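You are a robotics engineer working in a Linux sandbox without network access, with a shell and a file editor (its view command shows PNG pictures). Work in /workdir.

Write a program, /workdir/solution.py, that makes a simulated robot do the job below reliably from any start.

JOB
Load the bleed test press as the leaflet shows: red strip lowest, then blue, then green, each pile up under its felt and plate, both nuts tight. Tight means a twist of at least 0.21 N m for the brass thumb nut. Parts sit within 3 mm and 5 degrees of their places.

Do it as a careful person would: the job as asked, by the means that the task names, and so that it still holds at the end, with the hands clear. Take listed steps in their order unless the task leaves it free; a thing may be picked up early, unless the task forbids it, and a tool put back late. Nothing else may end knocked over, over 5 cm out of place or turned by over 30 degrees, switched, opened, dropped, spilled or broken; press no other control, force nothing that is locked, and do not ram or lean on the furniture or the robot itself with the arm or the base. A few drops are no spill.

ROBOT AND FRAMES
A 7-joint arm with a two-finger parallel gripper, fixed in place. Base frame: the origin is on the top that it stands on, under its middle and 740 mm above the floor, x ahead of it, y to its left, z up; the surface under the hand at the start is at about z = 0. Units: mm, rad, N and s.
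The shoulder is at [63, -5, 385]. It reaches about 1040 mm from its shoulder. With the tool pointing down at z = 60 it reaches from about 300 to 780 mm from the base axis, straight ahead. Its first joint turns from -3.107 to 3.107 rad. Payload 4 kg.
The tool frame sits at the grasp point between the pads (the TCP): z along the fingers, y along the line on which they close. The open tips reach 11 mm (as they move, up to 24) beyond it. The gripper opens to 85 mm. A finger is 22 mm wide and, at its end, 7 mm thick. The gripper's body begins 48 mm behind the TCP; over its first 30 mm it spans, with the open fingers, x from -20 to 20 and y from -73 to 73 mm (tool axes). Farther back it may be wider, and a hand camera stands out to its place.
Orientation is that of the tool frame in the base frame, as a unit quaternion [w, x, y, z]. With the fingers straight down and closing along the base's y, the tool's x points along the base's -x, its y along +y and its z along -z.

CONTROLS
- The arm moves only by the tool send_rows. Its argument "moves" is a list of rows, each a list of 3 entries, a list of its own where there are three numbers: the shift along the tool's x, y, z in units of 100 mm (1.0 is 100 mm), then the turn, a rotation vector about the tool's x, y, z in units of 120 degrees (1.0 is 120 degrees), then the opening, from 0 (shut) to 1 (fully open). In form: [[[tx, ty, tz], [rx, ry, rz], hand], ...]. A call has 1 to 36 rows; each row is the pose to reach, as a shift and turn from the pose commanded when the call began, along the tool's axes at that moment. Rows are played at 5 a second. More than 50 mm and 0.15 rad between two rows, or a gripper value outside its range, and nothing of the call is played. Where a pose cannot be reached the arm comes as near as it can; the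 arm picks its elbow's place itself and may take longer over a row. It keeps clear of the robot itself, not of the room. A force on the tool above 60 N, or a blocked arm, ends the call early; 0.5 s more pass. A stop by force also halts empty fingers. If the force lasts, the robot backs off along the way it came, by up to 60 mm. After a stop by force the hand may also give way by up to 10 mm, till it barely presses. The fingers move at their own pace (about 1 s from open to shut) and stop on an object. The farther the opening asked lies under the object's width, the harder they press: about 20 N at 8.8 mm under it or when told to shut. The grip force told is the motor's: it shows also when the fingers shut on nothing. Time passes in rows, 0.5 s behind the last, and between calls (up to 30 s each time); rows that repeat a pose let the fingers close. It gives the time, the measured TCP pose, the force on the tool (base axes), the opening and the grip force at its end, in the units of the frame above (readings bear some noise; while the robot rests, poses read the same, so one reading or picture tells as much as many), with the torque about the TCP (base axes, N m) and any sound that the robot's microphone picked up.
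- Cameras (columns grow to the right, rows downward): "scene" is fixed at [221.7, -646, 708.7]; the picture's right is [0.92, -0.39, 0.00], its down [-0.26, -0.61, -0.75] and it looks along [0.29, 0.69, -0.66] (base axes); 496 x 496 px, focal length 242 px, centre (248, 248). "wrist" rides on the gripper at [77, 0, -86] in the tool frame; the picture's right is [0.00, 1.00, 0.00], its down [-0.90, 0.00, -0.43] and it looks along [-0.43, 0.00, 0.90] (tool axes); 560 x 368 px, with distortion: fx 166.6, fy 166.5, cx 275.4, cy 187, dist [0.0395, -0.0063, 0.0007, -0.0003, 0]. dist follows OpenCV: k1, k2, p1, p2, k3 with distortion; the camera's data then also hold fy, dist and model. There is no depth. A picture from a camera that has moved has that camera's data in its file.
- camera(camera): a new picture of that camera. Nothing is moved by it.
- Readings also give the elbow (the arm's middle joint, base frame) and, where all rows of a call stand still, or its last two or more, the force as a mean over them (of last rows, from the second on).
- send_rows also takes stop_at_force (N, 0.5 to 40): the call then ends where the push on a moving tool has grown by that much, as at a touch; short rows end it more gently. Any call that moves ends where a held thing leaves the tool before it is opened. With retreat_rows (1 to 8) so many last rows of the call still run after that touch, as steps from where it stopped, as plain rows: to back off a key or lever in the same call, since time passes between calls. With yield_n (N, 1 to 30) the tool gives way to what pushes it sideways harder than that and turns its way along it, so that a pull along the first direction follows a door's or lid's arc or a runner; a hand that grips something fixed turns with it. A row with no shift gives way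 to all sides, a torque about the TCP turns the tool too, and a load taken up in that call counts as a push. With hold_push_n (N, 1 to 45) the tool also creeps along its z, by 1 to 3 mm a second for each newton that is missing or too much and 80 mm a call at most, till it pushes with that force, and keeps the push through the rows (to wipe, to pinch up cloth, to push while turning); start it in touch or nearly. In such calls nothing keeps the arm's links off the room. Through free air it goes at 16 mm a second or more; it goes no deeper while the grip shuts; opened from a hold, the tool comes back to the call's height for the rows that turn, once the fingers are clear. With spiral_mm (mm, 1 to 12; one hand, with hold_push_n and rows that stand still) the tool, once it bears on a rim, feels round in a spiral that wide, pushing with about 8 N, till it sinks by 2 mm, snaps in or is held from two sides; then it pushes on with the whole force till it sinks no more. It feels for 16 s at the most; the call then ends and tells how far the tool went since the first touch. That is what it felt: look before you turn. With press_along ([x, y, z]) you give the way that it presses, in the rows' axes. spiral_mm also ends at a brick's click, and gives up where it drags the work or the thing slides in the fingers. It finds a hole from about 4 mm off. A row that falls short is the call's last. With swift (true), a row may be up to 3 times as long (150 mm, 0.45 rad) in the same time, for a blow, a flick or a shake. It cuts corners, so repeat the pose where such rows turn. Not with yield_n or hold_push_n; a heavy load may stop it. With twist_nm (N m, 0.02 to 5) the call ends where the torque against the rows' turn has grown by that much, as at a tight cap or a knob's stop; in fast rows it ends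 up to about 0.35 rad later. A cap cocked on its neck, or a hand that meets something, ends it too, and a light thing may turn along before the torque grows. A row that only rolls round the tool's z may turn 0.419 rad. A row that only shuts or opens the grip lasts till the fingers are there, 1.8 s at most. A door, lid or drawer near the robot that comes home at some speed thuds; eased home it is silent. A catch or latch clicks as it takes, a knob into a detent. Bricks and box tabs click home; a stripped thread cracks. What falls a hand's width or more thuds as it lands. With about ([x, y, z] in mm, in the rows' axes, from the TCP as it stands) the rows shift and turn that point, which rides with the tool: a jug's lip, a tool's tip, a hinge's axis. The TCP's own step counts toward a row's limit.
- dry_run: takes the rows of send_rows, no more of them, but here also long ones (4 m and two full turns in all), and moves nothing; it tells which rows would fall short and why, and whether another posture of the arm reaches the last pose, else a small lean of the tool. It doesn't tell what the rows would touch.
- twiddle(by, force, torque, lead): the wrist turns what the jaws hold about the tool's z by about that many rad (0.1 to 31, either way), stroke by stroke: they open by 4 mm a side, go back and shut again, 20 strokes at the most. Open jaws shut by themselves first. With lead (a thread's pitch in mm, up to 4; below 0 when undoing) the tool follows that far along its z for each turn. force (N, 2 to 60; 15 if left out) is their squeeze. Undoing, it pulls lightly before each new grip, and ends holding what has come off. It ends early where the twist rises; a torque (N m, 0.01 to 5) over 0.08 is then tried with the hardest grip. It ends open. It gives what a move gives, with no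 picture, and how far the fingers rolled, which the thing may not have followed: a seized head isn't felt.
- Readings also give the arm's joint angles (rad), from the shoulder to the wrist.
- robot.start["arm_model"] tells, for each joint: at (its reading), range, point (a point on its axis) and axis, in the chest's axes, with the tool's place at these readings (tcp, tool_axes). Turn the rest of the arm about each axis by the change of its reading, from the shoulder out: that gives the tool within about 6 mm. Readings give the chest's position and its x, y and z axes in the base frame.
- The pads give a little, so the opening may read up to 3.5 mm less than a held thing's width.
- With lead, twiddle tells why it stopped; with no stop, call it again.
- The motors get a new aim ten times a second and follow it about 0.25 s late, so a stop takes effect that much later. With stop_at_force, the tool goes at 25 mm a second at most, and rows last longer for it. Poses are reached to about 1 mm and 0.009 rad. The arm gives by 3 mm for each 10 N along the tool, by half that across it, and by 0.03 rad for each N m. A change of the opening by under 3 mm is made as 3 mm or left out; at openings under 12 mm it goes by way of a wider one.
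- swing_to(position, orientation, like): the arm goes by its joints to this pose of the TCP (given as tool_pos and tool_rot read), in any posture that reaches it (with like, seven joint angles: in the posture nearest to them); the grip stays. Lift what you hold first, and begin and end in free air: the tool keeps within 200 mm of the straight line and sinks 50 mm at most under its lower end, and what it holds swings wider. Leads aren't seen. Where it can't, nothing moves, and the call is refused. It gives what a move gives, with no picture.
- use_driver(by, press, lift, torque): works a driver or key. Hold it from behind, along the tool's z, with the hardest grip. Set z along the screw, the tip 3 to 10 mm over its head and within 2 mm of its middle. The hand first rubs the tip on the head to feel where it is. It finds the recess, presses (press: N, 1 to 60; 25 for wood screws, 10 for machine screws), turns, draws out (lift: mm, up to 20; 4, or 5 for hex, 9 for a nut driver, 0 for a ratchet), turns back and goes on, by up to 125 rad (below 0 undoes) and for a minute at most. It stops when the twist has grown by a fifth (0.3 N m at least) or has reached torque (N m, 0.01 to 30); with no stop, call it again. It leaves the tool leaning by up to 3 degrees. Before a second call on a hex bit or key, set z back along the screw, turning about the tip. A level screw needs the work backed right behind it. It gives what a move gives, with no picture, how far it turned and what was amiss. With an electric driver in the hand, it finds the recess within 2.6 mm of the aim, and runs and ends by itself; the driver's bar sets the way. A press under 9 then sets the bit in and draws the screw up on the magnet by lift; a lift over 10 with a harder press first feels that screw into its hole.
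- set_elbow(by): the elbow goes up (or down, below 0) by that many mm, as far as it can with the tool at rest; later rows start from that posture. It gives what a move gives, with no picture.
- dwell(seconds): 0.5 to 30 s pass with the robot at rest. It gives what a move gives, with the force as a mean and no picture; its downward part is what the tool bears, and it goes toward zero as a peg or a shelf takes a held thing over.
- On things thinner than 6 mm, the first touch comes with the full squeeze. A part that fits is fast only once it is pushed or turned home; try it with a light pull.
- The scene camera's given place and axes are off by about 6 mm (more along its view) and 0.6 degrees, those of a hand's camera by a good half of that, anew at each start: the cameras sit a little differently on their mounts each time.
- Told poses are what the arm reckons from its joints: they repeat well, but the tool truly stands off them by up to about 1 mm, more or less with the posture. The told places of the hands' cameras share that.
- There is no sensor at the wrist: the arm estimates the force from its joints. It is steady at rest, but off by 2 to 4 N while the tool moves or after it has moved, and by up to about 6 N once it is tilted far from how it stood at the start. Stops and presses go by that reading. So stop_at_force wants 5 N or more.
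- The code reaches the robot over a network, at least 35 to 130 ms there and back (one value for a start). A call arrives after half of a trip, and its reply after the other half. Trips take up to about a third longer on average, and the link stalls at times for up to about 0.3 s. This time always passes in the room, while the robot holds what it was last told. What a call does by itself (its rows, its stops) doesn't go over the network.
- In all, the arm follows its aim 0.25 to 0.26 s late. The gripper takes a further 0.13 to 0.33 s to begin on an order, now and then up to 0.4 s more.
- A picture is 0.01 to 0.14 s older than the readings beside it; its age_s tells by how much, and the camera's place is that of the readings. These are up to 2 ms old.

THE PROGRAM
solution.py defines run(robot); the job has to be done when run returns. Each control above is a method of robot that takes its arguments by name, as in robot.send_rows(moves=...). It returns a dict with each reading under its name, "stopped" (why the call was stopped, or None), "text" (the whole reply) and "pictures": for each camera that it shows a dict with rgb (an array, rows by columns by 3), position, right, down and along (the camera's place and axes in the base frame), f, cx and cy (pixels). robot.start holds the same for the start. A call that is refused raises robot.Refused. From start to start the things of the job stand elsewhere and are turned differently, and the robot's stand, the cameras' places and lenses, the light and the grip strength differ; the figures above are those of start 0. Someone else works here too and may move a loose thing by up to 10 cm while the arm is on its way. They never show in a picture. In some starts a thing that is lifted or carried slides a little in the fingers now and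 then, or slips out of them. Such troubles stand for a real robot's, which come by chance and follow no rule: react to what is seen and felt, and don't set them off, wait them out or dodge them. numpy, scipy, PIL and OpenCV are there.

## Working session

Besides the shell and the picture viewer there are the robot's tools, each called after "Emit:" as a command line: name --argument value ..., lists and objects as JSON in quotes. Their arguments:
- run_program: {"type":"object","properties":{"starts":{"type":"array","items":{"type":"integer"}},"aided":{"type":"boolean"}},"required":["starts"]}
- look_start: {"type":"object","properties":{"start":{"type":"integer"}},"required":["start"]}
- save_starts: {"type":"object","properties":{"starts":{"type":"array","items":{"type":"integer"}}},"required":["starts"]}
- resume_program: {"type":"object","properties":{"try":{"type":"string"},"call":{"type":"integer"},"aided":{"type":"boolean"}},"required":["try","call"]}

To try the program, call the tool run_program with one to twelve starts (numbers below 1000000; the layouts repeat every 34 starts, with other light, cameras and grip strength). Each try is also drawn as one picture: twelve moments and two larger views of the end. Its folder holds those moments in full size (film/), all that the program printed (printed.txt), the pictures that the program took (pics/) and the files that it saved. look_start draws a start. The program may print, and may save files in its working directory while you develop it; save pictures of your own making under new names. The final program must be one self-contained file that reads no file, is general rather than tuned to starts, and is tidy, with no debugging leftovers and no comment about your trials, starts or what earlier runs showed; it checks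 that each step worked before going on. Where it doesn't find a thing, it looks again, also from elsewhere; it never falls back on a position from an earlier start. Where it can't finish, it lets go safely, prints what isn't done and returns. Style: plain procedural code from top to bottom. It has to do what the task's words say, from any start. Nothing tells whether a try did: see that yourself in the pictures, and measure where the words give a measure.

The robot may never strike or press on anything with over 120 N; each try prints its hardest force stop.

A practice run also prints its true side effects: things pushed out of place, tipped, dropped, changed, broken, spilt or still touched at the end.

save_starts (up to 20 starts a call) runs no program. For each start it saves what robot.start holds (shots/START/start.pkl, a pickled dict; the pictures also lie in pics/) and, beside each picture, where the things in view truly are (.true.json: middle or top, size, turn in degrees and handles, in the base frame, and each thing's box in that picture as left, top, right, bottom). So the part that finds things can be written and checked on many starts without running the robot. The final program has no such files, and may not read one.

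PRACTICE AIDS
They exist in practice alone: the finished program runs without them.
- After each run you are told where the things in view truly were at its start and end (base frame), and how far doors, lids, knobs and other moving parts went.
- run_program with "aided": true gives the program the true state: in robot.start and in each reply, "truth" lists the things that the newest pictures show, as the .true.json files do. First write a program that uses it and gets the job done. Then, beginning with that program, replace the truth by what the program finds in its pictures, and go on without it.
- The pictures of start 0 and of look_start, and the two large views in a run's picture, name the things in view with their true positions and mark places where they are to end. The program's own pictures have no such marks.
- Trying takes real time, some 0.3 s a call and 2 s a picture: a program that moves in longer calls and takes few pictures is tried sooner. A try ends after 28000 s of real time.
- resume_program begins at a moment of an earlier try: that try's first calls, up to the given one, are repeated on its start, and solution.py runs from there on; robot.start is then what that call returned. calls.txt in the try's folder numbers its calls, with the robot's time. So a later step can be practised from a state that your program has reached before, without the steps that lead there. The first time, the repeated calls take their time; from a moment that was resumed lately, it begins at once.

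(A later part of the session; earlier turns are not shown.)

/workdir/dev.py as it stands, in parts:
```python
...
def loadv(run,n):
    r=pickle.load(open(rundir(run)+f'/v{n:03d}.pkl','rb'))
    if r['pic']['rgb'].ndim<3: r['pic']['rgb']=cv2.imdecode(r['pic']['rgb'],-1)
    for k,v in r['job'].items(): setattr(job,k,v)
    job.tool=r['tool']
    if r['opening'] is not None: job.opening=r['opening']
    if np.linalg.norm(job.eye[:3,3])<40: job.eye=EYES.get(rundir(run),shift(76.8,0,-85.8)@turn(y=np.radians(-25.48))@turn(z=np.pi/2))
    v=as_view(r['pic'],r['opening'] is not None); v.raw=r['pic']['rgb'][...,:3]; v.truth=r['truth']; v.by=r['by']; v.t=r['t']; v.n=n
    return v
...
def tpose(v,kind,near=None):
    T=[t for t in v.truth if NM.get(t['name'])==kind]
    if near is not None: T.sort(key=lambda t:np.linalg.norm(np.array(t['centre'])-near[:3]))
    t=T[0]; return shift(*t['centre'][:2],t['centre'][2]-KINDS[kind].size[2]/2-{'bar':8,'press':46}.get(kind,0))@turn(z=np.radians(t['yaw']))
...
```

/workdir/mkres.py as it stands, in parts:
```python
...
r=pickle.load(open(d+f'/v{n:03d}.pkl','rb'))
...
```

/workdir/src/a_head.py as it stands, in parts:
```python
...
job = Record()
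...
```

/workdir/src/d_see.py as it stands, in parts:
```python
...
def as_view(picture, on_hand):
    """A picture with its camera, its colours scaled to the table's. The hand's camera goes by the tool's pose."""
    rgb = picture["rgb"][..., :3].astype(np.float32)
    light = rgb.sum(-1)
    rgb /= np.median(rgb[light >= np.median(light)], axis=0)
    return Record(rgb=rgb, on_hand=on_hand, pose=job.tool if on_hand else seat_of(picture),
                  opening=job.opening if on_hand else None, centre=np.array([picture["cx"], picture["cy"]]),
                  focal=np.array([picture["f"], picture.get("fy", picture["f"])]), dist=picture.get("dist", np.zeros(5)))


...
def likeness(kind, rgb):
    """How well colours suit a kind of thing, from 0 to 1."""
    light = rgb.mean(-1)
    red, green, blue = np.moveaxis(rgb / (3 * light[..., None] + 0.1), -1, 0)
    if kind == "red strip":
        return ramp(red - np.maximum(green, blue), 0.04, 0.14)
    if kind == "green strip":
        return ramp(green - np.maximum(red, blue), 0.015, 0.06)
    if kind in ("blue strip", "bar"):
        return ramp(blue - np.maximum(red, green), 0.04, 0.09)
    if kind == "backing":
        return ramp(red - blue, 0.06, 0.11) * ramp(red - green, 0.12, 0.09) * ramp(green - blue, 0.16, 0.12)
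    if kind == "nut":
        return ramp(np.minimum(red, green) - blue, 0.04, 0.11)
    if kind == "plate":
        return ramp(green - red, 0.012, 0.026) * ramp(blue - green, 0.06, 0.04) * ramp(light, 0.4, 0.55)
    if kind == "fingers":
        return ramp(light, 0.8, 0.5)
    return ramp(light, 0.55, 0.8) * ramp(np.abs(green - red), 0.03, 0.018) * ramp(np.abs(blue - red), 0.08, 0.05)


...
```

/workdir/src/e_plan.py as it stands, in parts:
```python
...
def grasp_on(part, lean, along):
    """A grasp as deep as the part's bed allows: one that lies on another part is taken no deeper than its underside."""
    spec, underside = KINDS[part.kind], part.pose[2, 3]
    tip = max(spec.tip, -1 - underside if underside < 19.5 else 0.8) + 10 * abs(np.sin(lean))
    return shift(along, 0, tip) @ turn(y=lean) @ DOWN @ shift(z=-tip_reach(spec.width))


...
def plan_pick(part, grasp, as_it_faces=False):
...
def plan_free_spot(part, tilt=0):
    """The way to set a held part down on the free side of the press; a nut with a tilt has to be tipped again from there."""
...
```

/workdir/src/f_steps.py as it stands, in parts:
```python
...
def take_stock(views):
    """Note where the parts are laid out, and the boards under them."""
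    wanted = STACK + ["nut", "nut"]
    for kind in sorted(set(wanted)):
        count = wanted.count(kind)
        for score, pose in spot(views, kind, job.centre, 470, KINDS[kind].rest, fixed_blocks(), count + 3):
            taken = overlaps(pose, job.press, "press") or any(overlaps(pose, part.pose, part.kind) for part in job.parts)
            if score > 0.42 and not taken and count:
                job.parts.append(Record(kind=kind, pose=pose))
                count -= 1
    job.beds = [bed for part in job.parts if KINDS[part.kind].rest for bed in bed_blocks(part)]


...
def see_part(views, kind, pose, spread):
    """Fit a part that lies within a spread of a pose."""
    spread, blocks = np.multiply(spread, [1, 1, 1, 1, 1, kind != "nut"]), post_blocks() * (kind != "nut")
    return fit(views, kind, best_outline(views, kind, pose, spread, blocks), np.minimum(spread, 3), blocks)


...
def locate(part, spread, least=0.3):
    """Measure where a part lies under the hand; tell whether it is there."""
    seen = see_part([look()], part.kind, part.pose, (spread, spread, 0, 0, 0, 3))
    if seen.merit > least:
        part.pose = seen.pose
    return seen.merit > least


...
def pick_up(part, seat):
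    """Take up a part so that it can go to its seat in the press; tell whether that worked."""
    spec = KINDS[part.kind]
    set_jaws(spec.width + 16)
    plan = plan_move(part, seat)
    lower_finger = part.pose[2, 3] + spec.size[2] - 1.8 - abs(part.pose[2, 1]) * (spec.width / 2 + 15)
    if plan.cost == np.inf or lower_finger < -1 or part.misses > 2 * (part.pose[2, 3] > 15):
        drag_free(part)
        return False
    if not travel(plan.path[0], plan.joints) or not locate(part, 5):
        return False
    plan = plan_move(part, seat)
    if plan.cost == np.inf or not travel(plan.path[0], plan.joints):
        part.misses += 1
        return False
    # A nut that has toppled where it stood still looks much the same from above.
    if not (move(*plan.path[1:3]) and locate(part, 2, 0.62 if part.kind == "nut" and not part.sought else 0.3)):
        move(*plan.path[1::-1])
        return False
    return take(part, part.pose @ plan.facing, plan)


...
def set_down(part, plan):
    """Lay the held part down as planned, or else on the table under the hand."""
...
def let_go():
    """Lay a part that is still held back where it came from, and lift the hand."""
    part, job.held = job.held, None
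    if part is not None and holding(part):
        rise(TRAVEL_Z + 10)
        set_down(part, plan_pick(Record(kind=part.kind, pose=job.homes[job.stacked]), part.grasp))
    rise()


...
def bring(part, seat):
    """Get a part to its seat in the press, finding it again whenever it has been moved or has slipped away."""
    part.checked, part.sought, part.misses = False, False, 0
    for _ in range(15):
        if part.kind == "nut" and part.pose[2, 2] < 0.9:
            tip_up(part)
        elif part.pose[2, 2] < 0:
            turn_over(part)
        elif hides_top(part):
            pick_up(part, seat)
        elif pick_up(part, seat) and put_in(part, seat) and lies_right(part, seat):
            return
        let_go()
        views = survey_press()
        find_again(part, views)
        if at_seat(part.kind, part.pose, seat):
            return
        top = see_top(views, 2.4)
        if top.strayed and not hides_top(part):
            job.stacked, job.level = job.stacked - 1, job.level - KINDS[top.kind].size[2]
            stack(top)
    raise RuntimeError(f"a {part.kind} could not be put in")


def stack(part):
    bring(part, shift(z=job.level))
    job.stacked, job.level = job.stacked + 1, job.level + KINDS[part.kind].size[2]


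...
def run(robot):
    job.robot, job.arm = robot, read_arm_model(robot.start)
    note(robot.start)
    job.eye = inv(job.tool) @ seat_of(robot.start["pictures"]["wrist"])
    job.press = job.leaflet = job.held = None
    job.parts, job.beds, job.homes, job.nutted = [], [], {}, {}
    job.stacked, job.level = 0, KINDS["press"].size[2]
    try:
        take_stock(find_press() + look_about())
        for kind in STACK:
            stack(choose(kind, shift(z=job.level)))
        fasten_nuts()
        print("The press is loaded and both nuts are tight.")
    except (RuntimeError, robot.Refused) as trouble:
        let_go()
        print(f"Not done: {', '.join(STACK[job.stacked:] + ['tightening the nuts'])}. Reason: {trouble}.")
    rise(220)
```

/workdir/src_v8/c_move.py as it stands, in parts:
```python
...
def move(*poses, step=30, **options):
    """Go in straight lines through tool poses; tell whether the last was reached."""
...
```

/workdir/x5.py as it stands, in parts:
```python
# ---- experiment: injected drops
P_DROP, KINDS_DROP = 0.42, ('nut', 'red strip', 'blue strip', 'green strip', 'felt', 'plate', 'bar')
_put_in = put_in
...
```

View /workdir/pics/a.png

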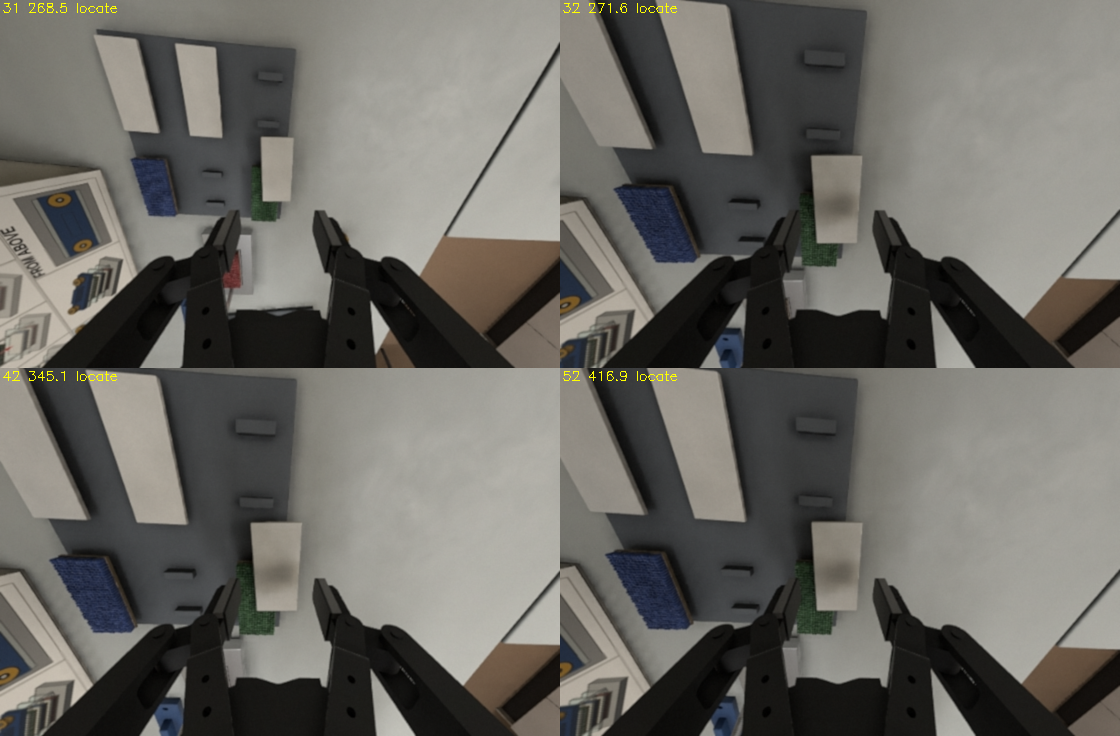

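```bash
cd /workdir && cp -r src src_v9 && python3 - <<'EOF'
import re
def sub(f,a,b):
    s=open(f).read(); assert s.count(a)==1,(f,a,s.count(a)); open(f,'w').write(s.replace(a,b))
sub('src/d_see.py','''    light = rgb.sum(-1)
    rgb /= np.median(rgb[light >= np.median(light)], axis=0)
''','''    light = rgb.mean(-1)
    bright = light >= np.median(light)
    job.tints[on_hand].append(np.median(rgb[bright] / light[bright, None], axis=0))
    rgb /= np.median(light[bright]) * np.median(job.tints[on_hand], axis=0)
''')
sub('src/d_see.py','''    """A picture with its camera, its colours scaled to the table's. The hand's camera goes by the tool's pose."""
''','''    """A picture with its camera, scaled to the table's colour as that camera has shown it so far.

    The hand's camera goes by the tool's pose.
    """
''')
sub('src/f_steps.py','''    job.parts, job.beds, job.homes, job.nutted = [], [], {}, {}
''','''    job.parts, job.beds, job.homes, job.nutted, job.tints = [], [], {}, {}, ([], [])
''')
sub('src/f_steps.py','''    if not (move(*plan.path[1:3]) and locate(part, 2, 0.62 if part.kind == "nut" and not part.sought else 0.3)):
''','''    least = {"nut": (0.62, 0.3)}.get(part.kind, (0.2, 0.1))[part.sought]
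    if not (move(*plan.path[1:3]) and locate(part, 2, least)):
''')
sub('src/f_steps.py','''    """Lay a part that is still held back where it came from, and lift the hand."""''','''    """Lay a part that is still held back where it came from, or else on a free spot, and lift the hand."""''')
sub('src/f_steps.py','''        set_down(part, plan_pick(Record(kind=part.kind, pose=job.homes[job.stacked]), part.grasp))
''','''        plan = plan_pick(Record(kind=part.kind, pose=job.homes[job.stacked]), part.grasp)
        set_down(part, plan if plan.cost < np.inf else plan_free_spot(part))
''')
sub('src/f_steps.py','''            stack(top)
''','''            job.parts.append(part)
            stack(top)
            job.parts.pop()
''')
sub('src/f_steps.py','''job.parts.append(Record(kind=kind, pose=pose))''','''job.parts.append(Record(kind=kind, pose=pose, misses=0))''')
sub('src/e_plan.py','''    """A grasp as deep as the part's bed allows: one that lies on another part is taken no deeper than its underside."""''','''    """A grasp as deep as the part's bed allows: one that lies on another part is taken by its own sides, deeper after a miss."""''')
sub('src/e_plan.py','''if underside < 19.5 else 0.8)''','''if underside < 19.5 else 0.8 - part.misses)''')
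sub('dev.py','''    for k,v in r['job'].items(): setattr(job,k,v)
''','''    job.tints=([],[])
    for k,v in r['job'].items(): setattr(job,k,v)
''')
EOF
grep -n "least = {" -B3 -A6 src/f_steps.py; cat mkres2.py; cat x6.py
```

```text
244-        part.misses += 1
245-        return False
246-    # A nut that has toppled where it stood still looks much the same from above.
247:    least = {"nut": (0.62, 0.3)}.get(part.kind, (0.2, 0.1))[part.sought]
248-    if not (move(*plan.path[1:3]) and locate(part, 2, least)):
249-        move(*plan.path[1::-1])
250-        return False
251-    return take(part, part.pose @ plan.facing, plan)
252-
253-
# mkres2.py codefile RUN:START:VIEW ... : like mkres.py, for several states (picked by the time at the resume)
import sys,pickle,base64,glob
states={}
for a in sys.argv[2:]:
    run,start,n=map(int,a.split(':')); d=f'/workdir/runs/{run:03d}_start{start}'
    r=pickle.load(open(d+f'/v{n:03d}.pkl','rb'))
    calls=[l.split() for l in open(d+'/calls.txt')]
    cams=[int(c[0]) for c in calls if c[3]=='camera']
    k=cams[n]-1
    while calls[k-1][3]=='camera': k-=1
    states[r['t']]=r['job']; print('try',f'{run:03d}_start{start}','call',k,r['by'],r['t'])
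src=''.join(open(f).read() for f in sorted(glob.glob('/workdir/src/[a-z]_*.py')))
src+='\nimport base64\nSTATES=pickle.loads(base64.b64decode(%r))\n'%base64.b64encode(pickle.dumps(states)).decode()
src+='''
def run(robot):
    vars(job).update(STATES[min(STATES, key=lambda t: abs(t - robot.start['t']))]); job.robot = robot; note(robot.start); DBG.rng = np.random.default_rng(0)
    try: experiment()
    except Exception: print(traceback.format_exc()[-900:])
    print('t=%d' % DBG.t, *DBG.events)
'''+open(sys.argv[1]).read()
open('/workdir/solution.py','w').write(src)
def experiment():
    kind = STACK[job.stacked]
    part = Record(kind=kind, pose=job.press @ shift(0, 45 * away_from_leaflet()))
    find_again(part, look_round(part.pose[:3, 3], 175))
    stack(part)
    look()
```

```bash
cd /workdir && sed -i 's/get(part.kind, (0.2, 0.1))/get(part.kind, (0.3, 0.1))/' src/f_steps.py && grep -h "^P_DROP" runs/038_start125/solution.py && sed -i 's/^P_DROP, KINDS_DROP = 0.42/P_DROP, KINDS_DROP = 0.3/' x5.py && ./build.sh && cat x5.py >> solution.py && cat > t52.py <<'EOF'
from dev import *
for run,n,kind,pt in (((38,126),106,'plate',(232,41,17)),((38,126),105,'plate',(232,41,17))):
    v=loadv(run,n); print(see_part([v],kind,tpose(v,kind,np.array(pt)),(2,2,0,0,0,3)).merit)
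EOF
python3 t52.py
```

```text
P_DROP, KINDS_DROP = 0.3, ('nut', 'red strip', 'blue strip', 'green strip', 'felt', 'plate', 'bar')
1480 solution.py
0.75
0.8214285714285714
```

Emit:
run_program --starts '[125,126,129,136,137,138,139,140,141,142,143,144]' --aided true

```text
start 125: the program ran to its end; ended at 1972 s after 988 calls; force stops 0; side effects: none; picture: runs/046_start125/film.png
truly, at the start (base frame, mm): red carpet strip middle [593.0, 212.0, 23.0], turned -2.0 degrees; white felt pad middle [715.0, 130.0, 19.0], turned -2.0 degrees; clear press plate middle [221.0, 40.0, 20.0], turned 10.0 degrees; blue carpet strip middle [596.0, 290.0, 23.0], turned -2.0 degrees; white felt pad middle [717.0, 208.0, 19.0], turned -2.0 degrees; clear press plate middle [206.0, 128.0, 20.0], turned 10.0 degrees; green carpet strip middle [591.0, 134.0, 23.0], turned -2.0 degrees; white felt pad middle [720.0, 286.0, 19.0], turned -2.0 degrees; clear press plate middle [190.0, 217.0, 20.0], turned 10.0 degrees; blue pressure bar middle [295.0, 299.0, 13.0], turned -4.0 degrees; brass thumb nut middle [420.0, -7.0, 8.0], turned 127.0 degrees; brass thumb nut middle [500.0, 1.0, 8.0], turned 107.0 degrees; bleed test press middle [430.0, 200.0, 55.0], turned 0.0 degrees; specimen board middle [655.0, 210.0, 9.0], turned -2.0 degrees; leaflet middle [413.0, 485.0, 133.0], turned -4.0 degrees; plate board middle [206.0, 128.0, 9.0], turned 10.0 degrees
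truly, at the end (base frame, mm): red carpet strip middle [430.0, 200.0, 23.0], turned 0.0 degrees; clear press plate middle [429.0, 201.0, 75.0], turned 0.0 degrees; blue carpet strip middle [432.0, 202.0, 43.0], turned 1.0 degrees; white felt pad middle [431.0, 203.0, 51.0], turned 0.0 degrees; clear press plate middle [431.0, 201.0, 55.0], turned 0.0 degrees; green carpet strip middle [430.0, 200.0, 63.0], turned 0.0 degrees; clear press plate middle [429.0, 200.0, 35.0], turned 0.0 degrees; blue pressure bar middle [430.0, 200.0, 91.0], turned 1.0 degrees; brass thumb nut middle [372.0, 200.0, 95.0], turned 56.0 degrees; brass thumb nut middle [488.0, 200.0, 96.0], turned 51.0 degrees; bleed test press middle [430.0, 200.0, 55.0], turned 0.0 degrees; plate board middle [206.0, 128.0, 9.0], turned 10.0 degrees; leaflet middle [413.0, 485.0, 133.0], turned -4.0 degrees; specimen board middle [655.0, 210.0, 9.0], turned -2.0 degrees
The press is loaded and both nuts are tight.
t=1972 [red strip cross 0.74] red strip@133 red strip@205 [felt swing 0.37] felt@313 felt@400 [felt cross 0.42] felt@601 felt@681 felt@754 [green strip cross 0.70] green strip@889 green strip@962 green strip@1043 green strip@1120 green strip@1197

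start 126: the program ran to its end; ended at 1534 s after 810 calls; force stops 0; side effects: none; picture: runs/046_start126/film.png
truly, at the start (base frame, mm): red carpet strip middle [522.0, 334.0, 23.0], turned 36.0 degrees; white felt pad middle [668.0, 343.0, 19.0], turned 36.0 degrees; clear press plate middle [350.0, -95.0, 20.0], turned 41.0 degrees; blue carpet strip middle [476.0, 397.0, 23.0], turned 36.0 degrees; white felt pad middle [622.0, 406.0, 19.0], turned 36.0 degrees; clear press plate middle [291.0, -27.0, 20.0], turned 41.0 degrees; green carpet strip middle [567.0, 270.0, 23.0], turned 36.0 degrees; white felt pad middle [577.0, 470.0, 19.0], turned 36.0 degrees; clear press plate middle [232.0, 41.0, 20.0], turned 41.0 degrees; blue pressure bar middle [335.0, 237.0, 13.0], turned -145.0 degrees; brass thumb nut middle [458.0, -37.0, 8.0], turned 108.0 degrees; brass thumb nut middle [384.0, 52.0, 8.0], turned 124.0 degrees; bleed test press middle [445.0, 163.0, 55.0], turned 45.0 degrees; specimen board middle [572.0, 370.0, 9.0], turned 36.0 degrees; plate board middle [291.0, -27.0, 9.0], turned 41.0 degrees; leaflet middle [258.0, 415.0, 133.0], turned 44.0 degrees
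truly, at the end (base frame, mm): clear press plate middle [445.0, 162.0, 35.0], turned 45.0 degrees; blue carpet strip middle [446.0, 163.0, 43.0], turned 45.0 degrees; clear press plate middle [445.0, 162.0, 55.0], turned 45.0 degrees; clear press plate middle [445.0, 163.0, 75.0], turned 45.0 degrees; blue pressure bar middle [445.0, 163.0, 91.0], turned -135.0 degrees; brass thumb nut middle [486.0, 204.0, 96.0], turned 95.0 degrees; brass thumb nut middle [404.0, 122.0, 95.0], turned 78.0 degrees; bleed test press middle [445.0, 163.0, 55.0], turned 45.0 degrees; plate board middle [291.0, -27.0, 9.0], turned 41.0 degrees; leaflet middle [258.0, 415.0, 133.0], turned 44.0 degrees; specimen board middle [572.0, 370.0, 9.0], turned 36.0 degrees
The press is loaded and both nuts are tight.
t=1534 [felt cross 0.15] felt@190 [plate cross 0.45] plate@304 plate@383 [felt swing 0.46] felt@539 [plate cross 0.23] plate@658 plate@736

start 129: the program ran to its end; ended at 1985 s after 962 calls; force stops 0; side effects: none; picture: runs/046_start129/film.png
truly, at the start (base frame, mm): red carpet strip middle [600.0, 268.0, 23.0], turned -12.0 degrees; white felt pad middle [706.0, 166.0, 19.0], turned -12.0 degrees; clear press plate middle [199.0, 181.0, 20.0], turned 21.0 degrees; blue carpet strip middle [616.0, 344.0, 23.0], turned -12.0 degrees; white felt pad middle [722.0, 243.0, 19.0], turned -12.0 degrees; clear press plate middle [166.0, 265.0, 20.0], turned 21.0 degrees; green carpet strip middle [585.0, 191.0, 23.0], turned -12.0 degrees; white felt pad middle [738.0, 319.0, 19.0], turned -12.0 degrees; clear press plate middle [133.0, 349.0, 20.0], turned 21.0 degrees; blue pressure bar middle [392.0, 386.0, 13.0], turned 11.0 degrees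; brass thumb nut middle [436.0, 24.0, 8.0], turned 0.0 degrees; brass thumb nut middle [356.0, 146.0, 8.0], turned -132.0 degrees; leaflet middle [436.0, 549.0, 133.0], turned 3.0 degrees; plate board middle [166.0, 265.0, 9.0], turned 21.0 degrees; bleed test press middle [380.0, 250.0, 55.0], turned 0.0 degrees
truly, at the end (base frame, mm): clear press plate middle [380.0, 250.0, 75.0], turned 0.0 degrees; clear press plate middle [379.0, 250.0, 55.0], turned 0.0 degrees; green carpet strip middle [379.0, 252.0, 63.0], turned -1.0 degrees; white felt pad middle [379.0, 253.0, 71.0], turned -1.0 degrees; clear press plate middle [380.0, 250.0, 35.0], turned 0.0 degrees; blue pressure bar middle [380.0, 250.0, 91.0], turned 0.0 degrees; brass thumb nut middle [322.0, 250.0, 96.0], turned 110.0 degrees; brass thumb nut middle [438.0, 250.0, 95.0], turned 62.0 degrees; bleed test press middle [380.0, 250.0, 55.0], turned 0.0 degrees; plate board middle [166.0, 265.0, 9.0], turned 21.0 degrees; leaflet middle [436.0, 549.0, 133.0], turned 3.0 degrees; specimen board middle [661.0, 255.0, 9.0], turned -12.0 degrees
The press is loaded and both nuts are tight.
t=1985 [felt cross 0.71] felt@424 felt@511 [plate cross 0.57] plate@621 plate@703 plate@783 [nut cross 0.77] nut@958 nut@1124 nut@1228 nut@1328 [nut cross 0.65] nut@1409

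start 136: the program ran to its end; ended at 1464 s after 769 calls; force stops 0; side effects: none; picture: runs/046_start136/film.png
truly, at the start (base frame, mm): red carpet strip middle [624.0, 146.0, 23.0], turned -11.0 degrees; white felt pad middle [731.0, 46.0, 19.0], turned -11.0 degrees; clear press plate middle [220.0, 160.0, 20.0], turned 21.0 degrees; blue carpet strip middle [639.0, 223.0, 23.0], turned -11.0 degrees; white felt pad middle [746.0, 123.0, 19.0], turned -11.0 degrees; clear press plate middle [188.0, 244.0, 20.0], turned 21.0 degrees; green carpet strip middle [610.0, 70.0, 23.0], turned -11.0 degrees; white felt pad middle [761.0, 200.0, 19.0], turned -11.0 degrees; clear press plate middle [156.0, 328.0, 20.0], turned 21.0 degrees; blue pressure bar middle [398.0, 330.0, 13.0], turned -9.0 degrees; brass thumb nut middle [350.0, 113.0, 8.0], turned 126.0 degrees; brass thumb nut middle [351.0, -50.0, 8.0], turned 64.0 degrees; plate board middle [188.0, 244.0, 9.0], turned 21.0 degrees; leaflet middle [473.0, 505.0, 133.0], turned 3.0 degrees; bleed test press middle [430.0, 200.0, 55.0], turned 0.0 degrees
truly, at the end (base frame, mm): red carpet strip middle [429.0, 200.0, 23.0], turned 0.0 degrees; white felt pad middle [429.0, 200.0, 31.0], turned 0.0 degrees; clear press plate middle [430.0, 200.0, 75.0], turned 0.0 degrees; blue carpet strip middle [431.0, 198.0, 43.0], turned 1.0 degrees; white felt pad middle [430.0, 199.0, 51.0], turned 1.0 degrees; clear press plate middle [429.0, 200.0, 55.0], turned 0.0 degrees; green carpet strip middle [429.0, 200.0, 63.0], turned 0.0 degrees; white felt pad middle [430.0, 201.0, 71.0], turned 0.0 degrees; clear press plate middle [429.0, 200.0, 35.0], turned 1.0 degrees;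 blue pressure bar middle [430.0, 199.0, 91.0], turned 0.0 degrees; brass thumb nut middle [372.0, 199.0, 96.0], turned 48.0 degrees; brass thumb nut middle [488.0, 200.0, 96.0], turned 18.0 degrees; bleed test press middle [430.0, 200.0, 55.0], turned 0.0 degrees; plate board middle [188.0, 244.0, 9.0], turned 21.0 degrees; leaflet middle [473.0, 505.0, 133.0], turned 3.0 degrees; specimen board middle [685.0, 135.0, 9.0], turned -11.0 degrees
The press is loaded and both nuts are tight.
t=1464 red strip@144 felt@358 [plate cross 0.56] plate@440 plate@518 bar@735 [bar down 0.75] bar@792

start 137: the program ran to its end; ended at 1260 s after 677 calls; force stops 0; side effects: none; picture: runs/046_start137/film.png
truly, at the start (base frame, mm): red carpet strip middle [555.0, 307.0, 23.0], turned -6.0 degrees; white felt pad middle [670.0, 217.0, 19.0], turned -6.0 degrees; clear press plate middle [169.0, 205.0, 20.0], turned 0.0 degrees; blue carpet strip middle [563.0, 385.0, 23.0], turned -6.0 degrees; white felt pad middle [678.0, 294.0, 19.0], turned -6.0 degrees; clear press plate middle [168.0, 295.0, 20.0], turned 0.0 degrees; green carpet strip middle [546.0, 230.0, 23.0], turned -6.0 degrees; white felt pad middle [686.0, 372.0, 19.0], turned -6.0 degrees; clear press plate middle [168.0, 385.0, 20.0], turned 0.0 degrees; blue pressure bar middle [342.0, 367.0, 13.0], turned -17.0 degrees; brass thumb nut middle [483.0, -11.0, 8.0], turned -37.0 degrees; brass thumb nut middle [288.0, 102.0, 8.0], turned -80.0 degrees; bleed test press middle [380.0, 250.0, 55.0], turned 0.0 degrees; specimen board middle [616.0, 301.0, 9.0], turned -6.0 degrees; plate board middle [168.0, 295.0, 9.0], turned 0.0 degrees; leaflet middle [411.0, 548.0, 133.0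], turned -3.0 degrees
truly, at the end (base frame, mm): red carpet strip middle [379.0, 249.0, 23.0], turned 0.0 degrees; white felt pad middle [379.0, 250.0, 31.0], turned 0.0 degrees; clear press plate middle [380.0, 250.0, 75.0], turned 0.0 degrees; blue carpet strip middle [379.0, 250.0, 43.0], turned 0.0 degrees; white felt pad middle [380.0, 250.0, 51.0], turned 1.0 degrees; clear press plate middle [379.0, 249.0, 35.0], turned 0.0 degrees; green carpet strip middle [379.0, 250.0, 63.0], turned 1.0 degrees; clear press plate middle [379.0, 250.0, 55.0], turned 0.0 degrees; blue pressure bar middle [380.0, 250.0, 91.0], turned 0.0 degrees; brass thumb nut middle [438.0, 250.0, 95.0], turned -107.0 degrees; brass thumb nut middle [322.0, 249.0, 95.0], turned 177.0 degrees; bleed test press middle [380.0, 250.0, 55.0], turned 0.0 degrees; plate board middle [168.0, 295.0, 9.0], turned 0.0 degrees; leaflet middle [411.0, 548.0, 133.0], turned -3.0 degrees; specimen board middle [616.0, 301.0, 9.0], turned -6.0 degrees
The press is loaded and both nuts are tight.
t=1259 bar@501 [nut swing 0.13] nut@628

start 138: the program ran to its end; ended at 1555 s after 780 calls; force stops 0; side effects: none; picture: runs/046_start138/film.png
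truly, at the start (base frame, mm): red carpet strip middle [631.0, 215.0, 23.0], turned -25.0 degrees; white felt pad middle [711.0, 93.0, 19.0], turned -25.0 degrees; clear press plate middle [176.0, 155.0, 20.0], turned -3.0 degrees; blue carpet strip middle [663.0, 286.0, 23.0], turned -25.0 degrees; white felt pad middle [743.0, 163.0, 19.0], turned -25.0 degrees; clear press plate middle [181.0, 245.0, 20.0], turned -3.0 degrees; green carpet strip middle [598.0, 144.0, 23.0], turned -25.0 degrees; white felt pad middle [776.0, 234.0, 19.0], turned -25.0 degrees; clear press plate middle [186.0, 335.0, 20.0], turned -3.0 degrees; blue pressure bar middle [423.0, 386.0, 13.0], turned 169.0 degrees; brass thumb nut middle [301.0, 238.0, 8.0], turned 87.0 degrees; brass thumb nut middle [346.0, 127.0, 8.0], turned 167.0 degrees; leaflet middle [347.0, 555.0, 133.0], turned 5.0 degrees; plate board middle [181.0, 245.0, 9.0], turned -3.0 degrees; bleed test press middle [430.0, 250.0, 55.0], turned 0.0 degrees
truly, at the end (base frame, mm): clear press plate middle [429.0, 251.0, 75.0], turned 0.0 degrees; blue carpet strip middle [430.0, 249.0, 43.0], turned 0.0 degrees; clear press plate middle [429.0, 249.0, 55.0], turned 0.0 degrees; green carpet strip middle [430.0, 250.0, 63.0], turned 0.0 degrees; clear press plate middle [430.0, 249.0, 35.0], turned 0.0 degrees; blue pressure bar middle [430.0, 249.0, 91.0], turned -180.0 degrees; brass thumb nut middle [372.0, 250.0, 95.0], turned 51.0 degrees; brass thumb nut middle [488.0, 250.0, 95.0], turned 105.0 degrees; bleed test press middle [430.0, 250.0, 55.0], turned 0.0 degrees; plate board middle [181.0, 245.0, 9.0], turned -3.0 degrees; leaflet middle [347.0, 555.0, 133.0], turned 5.0 degrees; specimen board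 middle [687.0, 189.0, 9.0], turned -25.0 degrees
The press is loaded and both nuts are tight.
t=1555 [red strip down 0.28] red strip@139 [plate down 0.68] plate@248 [plate cross 0.21] plate@417 [plate swing 0.86] plate@615 nut@780 nut@898

start 139: the program ran to its end; ended at 1452 s after 607 calls; force stops 0; side effects: none; picture: runs/046_start139/film.png
truly, at the start (base frame, mm): red carpet strip middle [626.0, 109.0, 23.0], turned 3.0 degrees; white felt pad middle [754.0, 38.0, 19.0], turned 3.0 degrees; clear press plate middle [201.0, 20.0, 20.0], turned 5.0 degrees; blue carpet strip middle [622.0, 187.0, 23.0], turned 3.0 degrees; white felt pad middle [750.0, 115.0, 19.0], turned 3.0 degrees; clear press plate middle [194.0, 110.0, 20.0], turned 5.0 degrees; green carpet strip middle [630.0, 31.0, 23.0], turned 3.0 degrees; white felt pad middle [746.0, 193.0, 19.0], turned 3.0 degrees; clear press plate middle [187.0, 200.0, 20.0], turned 5.0 degrees; blue pressure bar middle [424.0, 274.0, 13.0], turned -147.0 degrees; brass thumb nut middle [323.0, 15.0, 8.0], turned -2.0 degrees; brass thumb nut middle [393.0, 56.0, 8.0], turned 7.0 degrees; leaflet middle [443.0, 455.0, 133.0], turned -1.0 degrees; bleed test press middle [430.0, 150.0, 55.0], turned 0.0 degrees
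truly, at the end (base frame, mm): red carpet strip middle [430.0, 151.0, 23.0], turned 0.0 degrees; white felt pad middle [430.0, 150.0, 31.0], turned 0.0 degrees; clear press plate middle [201.0, 20.0, 20.0], turned 5.0 degrees; blue carpet strip middle [430.0, 150.0, 43.0], turned 0.0 degrees; white felt pad middle [701.0, 79.0, 15.0], turned 5.0 degrees; clear press plate middle [194.0, 110.0, 20.0], turned 5.0 degrees; green carpet strip middle [630.0, 31.0, 23.0], turned 3.0 degrees; white felt pad middle [746.0, 193.0, 19.0], turned 3.0 degrees; clear press plate middle [429.0, 150.0, 35.0], turned 0.0 degrees; blue pressure bar middle [424.0, 274.0, 13.0], turned -147.0 degrees; brass thumb nut middle [323.0, 15.0, 8.0], turned -2.0 degrees; brass thumb nut middle [393.0, 56.0, 8.0], turned 7.0 degrees; specimen board middle [688.0, 112.0, 9.0], turned 3.0 degrees; bleed test press middle [430.0, 150.0, 55.0], turned 0.0 degrees
Not done: felt, plate, green strip, felt, plate, bar, tightening the nuts. Reason: a felt could not be put in.
t=1452 [blue strip cross 0.94] blue strip@260 [felt swing 0.26] felt@377 felt@452 felt@527 felt@603 felt@678 felt@755 felt@832 felt@909 felt@986 felt@1061 felt@1138 felt@1214 felt@1290 felt@1366 felt@1443

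start 140: the program ran to its end; ended at 1681 s after 881 calls; force stops 0; side effects: none; picture: runs/046_start140/film.png
truly, at the start (base frame, mm): red carpet strip middle [220.0, 623.0, 23.0], turned 102.0 degrees; white felt pad middle [270.0, 761.0, 19.0], turned 102.0 degrees; clear press plate middle [328.0, 169.0, 20.0], turned 67.0 degrees; blue carpet strip middle [144.0, 607.0, 23.0], turned 102.0 degrees; white felt pad middle [194.0, 745.0, 19.0], turned 102.0 degrees; clear press plate middle [245.0, 203.0, 20.0], turned 67.0 degrees; green carpet strip middle [296.0, 640.0, 23.0], turned 102.0 degrees; white felt pad middle [118.0, 728.0, 19.0], turned 102.0 degrees; clear press plate middle [162.0, 238.0, 20.0], turned 67.0 degrees; blue pressure bar middle [34.0, 596.0, 13.0], turned -95.0 degrees; brass thumb nut middle [118.0, 367.0, 8.0], turned 177.0 degrees; brass thumb nut middle [104.0, 496.0, 8.0], turned -83.0 degrees; leaflet middle [-114.0, 471.0, 133.0], turned 92.0 degrees; bleed test press middle [200.0, 430.0, 55.0], turned 90.0 degrees
truly, at the end (base frame, mm): clear press plate middle [201.0, 430.0, 35.0], turned 90.0 degrees; blue carpet strip middle [201.0, 430.0, 43.0], turned 90.0 degrees; clear press plate middle [200.0, 429.0, 55.0], turned 89.0 degrees; green carpet strip middle [200.0, 429.0, 63.0], turned 90.0 degrees; clear press plate middle [200.0, 429.0, 75.0], turned 90.0 degrees; blue pressure bar middle [200.0, 429.0, 91.0], turned -90.0 degrees; brass thumb nut middle [200.0, 372.0, 96.0], turned -41.0 degrees; brass thumb nut middle [201.0, 488.0, 95.0], turned -145.0 degrees; bleed test press middle [200.0, 430.0, 55.0], turned 90.0 degrees; plate board middle [245.0, 203.0, 9.0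], turned 67.0 degrees; leaflet middle [-114.0, 471.0, 133.0], turned 92.0 degrees; specimen board middle [207.0, 684.0, 9.0], turned 102.0 degrees
The press is loaded and both nuts are tight.
t=1680 [red strip cross 0.11] red strip@154 [plate swing 0.15] plate@306 [plate down 0.43] plate@471 [plate cross 0.06] plate@624 [nut cross 0.10] nut@782 [nut swing 0.18] nut@890 nut@996 nut@1105

start 141: the program ran to its end; ended at 1248 s after 711 calls; force stops 0; side effects: none; picture: runs/046_start141/film.png
truly, at the start (base frame, mm): red carpet strip middle [550.0, 311.0, 23.0], turned 50.0 degrees; white felt pad middle [689.0, 356.0, 19.0], turned 50.0 degrees; clear press plate middle [323.0, -19.0, 20.0], turned 43.0 degrees; blue carpet strip middle [490.0, 361.0, 23.0], turned 50.0 degrees; white felt pad middle [629.0, 406.0, 19.0], turned 50.0 degrees; clear press plate middle [261.0, 46.0, 20.0], turned 43.0 degrees; green carpet strip middle [610.0, 261.0, 23.0], turned 50.0 degrees; white felt pad middle [569.0, 456.0, 19.0], turned 50.0 degrees; clear press plate middle [200.0, 112.0, 20.0], turned 43.0 degrees; blue pressure bar middle [690.0, 80.0, 13.0], turned -34.0 degrees; brass thumb nut middle [415.0, -51.0, 8.0], turned 148.0 degrees; brass thumb nut middle [501.0, 9.0, 8.0], turned -18.0 degrees; bleed test press middle [445.0, 163.0, 55.0], turned 45.0 degrees; plate board middle [261.0, 46.0, 9.0], turned 43.0 degrees
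truly, at the end (base frame, mm): clear press plate middle [445.0, 162.0, 35.0], turned 45.0 degrees; blue carpet strip middle [447.0, 163.0, 43.0], turned 45.0 degrees; white felt pad middle [446.0, 162.0, 51.0], turned 45.0 degrees; clear press plate middle [446.0, 162.0, 55.0], turned 45.0 degrees; clear press plate middle [445.0, 162.0, 75.0], turned 45.0 degrees; blue pressure bar middle [446.0, 162.0, 90.0], turned 45.0 degrees; brass thumb nut middle [405.0, 121.0, 95.0], turned 101.0 degrees; brass thumb nut middle [486.0, 203.0, 96.0], turned -25.0 degrees; bleed test press middle [446.0, 162.0, 55.0], turned 45.0 degrees; plate board middle [261.0, 46.0, 9.0], turned 43.0 degrees; leaflet middle [263.0, 432.0, 133.0], turned 45.0 degrees; specimen board middle [590.0, 358.0, 9.0], turned 50.0 degrees
The press is loaded and both nuts are tight.
t=1248 [plate cross 0.05] plate@346 [bar cross 0.10] bar@591

start 142: the simulator could not run this start; take another

start 143: the program ran to its end; ended at 1689 s after 840 calls; force stops 0; side effects: none; picture: runs/046_start143/film.png
truly, at the start (base frame, mm): red carpet strip middle [642.0, 143.0, 23.0], turned 16.0 degrees; white felt pad middle [782.0, 102.0, 19.0], turned 16.0 degrees; clear press plate middle [206.0, 140.0, 20.0], turned 12.0 degrees; blue carpet strip middle [620.0, 218.0, 23.0], turned 16.0 degrees; white felt pad middle [761.0, 177.0, 19.0], turned 16.0 degrees; clear press plate middle [187.0, 228.0, 20.0], turned 12.0 degrees; green carpet strip middle [663.0, 68.0, 23.0], turned 16.0 degrees; white felt pad middle [740.0, 252.0, 19.0], turned 16.0 degrees; clear press plate middle [168.0, 316.0, 20.0], turned 12.0 degrees; blue pressure bar middle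 [447.0, 340.0, 13.0], turned 16.0 degrees; brass thumb nut middle [469.0, 65.0, 8.0], turned -96.0 degrees; brass thumb nut middle [350.0, 24.0, 8.0], turned 170.0 degrees; leaflet middle [470.0, 510.0, 133.0], turned 2.0 degrees; plate board middle [187.0, 228.0, 9.0], turned 12.0 degrees; bleed test press middle [430.0, 200.0, 55.0], turned 0.0 degrees
truly, at the end (base frame, mm): red carpet strip middle [429.0, 199.0, 23.0], turned 0.0 degrees; white felt pad middle [430.0, 201.0, 71.0], turned 0.0 degrees; clear press plate middle [429.0, 201.0, 75.0], turned 0.0 degrees; blue carpet strip middle [431.0, 200.0, 43.0], turned 1.0 degrees; white felt pad middle [430.0, 200.0, 31.0], turned 0.0 degrees; clear press plate middle [429.0, 201.0, 55.0], turned 0.0 degrees; green carpet strip middle [429.0, 200.0, 63.0], turned 0.0 degrees; white felt pad middle [431.0, 201.0, 51.0], turned 1.0 degrees; clear press plate middle [429.0, 200.0, 35.0], turned 0.0 degrees; blue pressure bar middle [430.0, 200.0, 90.0], turned 0.0 degrees; brass thumb nut middle [372.0, 200.0, 95.0], turned -161.0 degrees; brass thumb nut middle [488.0, 200.0, 95.0], turned 90.0 degrees; bleed test press middle [430.0, 200.0, 55.0], turned 0.0 degrees; plate board middle [187.0, 228.0, 9.0], turned 12.0 degrees; leaflet middle [470.0, 510.0, 133.0], turned 2.0 degrees; specimen board middle [701.0, 160.0, 9.0], turned 16.0 degrees
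The press is loaded and both nuts are tight.
t=1688 [felt cross 0.83] felt@168 felt@261 [blue strip down 0.11] blue strip@404 [plate cross 0.94] plate@504 plate@581 plate@660 [nut down 0.24] nut@967

start 144: the program ran to its end; ended at 1852 s after 844 calls; force stops 0; side effects: none; picture: runs/046_start144/film.png
truly, at the start (base frame, mm): red carpet strip middle [306.0, 340.0, 23.0], turned -154.0 degrees; white felt pad middle [160.0, 357.0, 19.0], turned -154.0 degrees; clear press plate middle [778.0, 425.0, 20.0], turned 160.0 degrees; blue carpet strip middle [340.0, 270.0, 23.0], turned -154.0 degrees; white felt pad middle [194.0, 286.0, 19.0], turned -154.0 degrees; clear press plate middle [747.0, 340.0, 20.0], turned 160.0 degrees; green carpet strip middle [272.0, 411.0, 23.0], turned -154.0 degrees; white felt pad middle [228.0, 216.0, 19.0], turned -154.0 degrees; clear press plate middle [715.0, 256.0, 20.0], turned 160.0 degrees; blue pressure bar middle [509.0, 106.0, 13.0], turned 153.0 degrees; brass thumb nut middle [573.0, 481.0, 8.0], turned -44.0 degrees; brass thumb nut middle [465.0, 413.0, 8.0], turned 176.0 degrees; specimen board middle [250.0, 313.0, 9.0], turned -154.0 degrees; strip holder middle [206.0, 810.0, 33.0], turned 90.0 degrees; strip holder middle [148.0, 810.0, 33.0], turned 90.0 degrees; strip holder middle [264.0, 810.0, 33.0], turned 90.0 degrees
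truly, at the end (base frame, mm): red carpet strip middle [519.0, 251.0, 23.0], turned 180.0 degrees; white felt pad middle [520.0, 250.0, 51.0], turned -180.0 degrees; clear press plate middle [519.0, 249.0, 75.0], turned -180.0 degrees; blue carpet strip middle [520.0, 250.0, 43.0], turned -179.0 degrees; white felt pad middle [520.0, 251.0, 31.0], turned -179.0 degrees; clear press plate middle [519.0, 250.0, 55.0], turned -180.0 degrees; green carpet strip middle [519.0, 250.0, 63.0], turned -180.0 degrees; white felt pad middle [519.0, 250.0, 70.0], turned -180.0 degrees; clear press plate middle [519.0, 251.0, 35.0], turned 180.0 degrees; blue pressure bar middle [554.0, 380.0, 14.0], turned -113.0 degrees; brass thumb nut middle [573.0, 481.0, 8.0], turned -44.0 degrees; brass thumb nut middle [460.0, 415.0, 8.0], turned 174.0 degrees; bleed test press middle [520.0, 250.0, 55.0], turned -180.0 degrees; plate board middle [747.0, 340.0, 9.0], turned 160.0 degrees; specimen board middle [250.0, 313.0, 9.0], turned -154.0 degrees
Not done: bar, tightening the nuts. Reason: a bar could not be put in.
t=1851 [red strip swing 0.44] red strip@151 [green strip cross 0.01] green strip@491 green strip@550 plate@690 [bar cross 0.91] bar@790 bar@871 bar@947 bar@1016 bar@1084 bar@1160 bar@1236 bar@1311 bar@1385 bar@1462 bar@1538 bar@1616 bar@1693 bar@1767 bar@1844
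```

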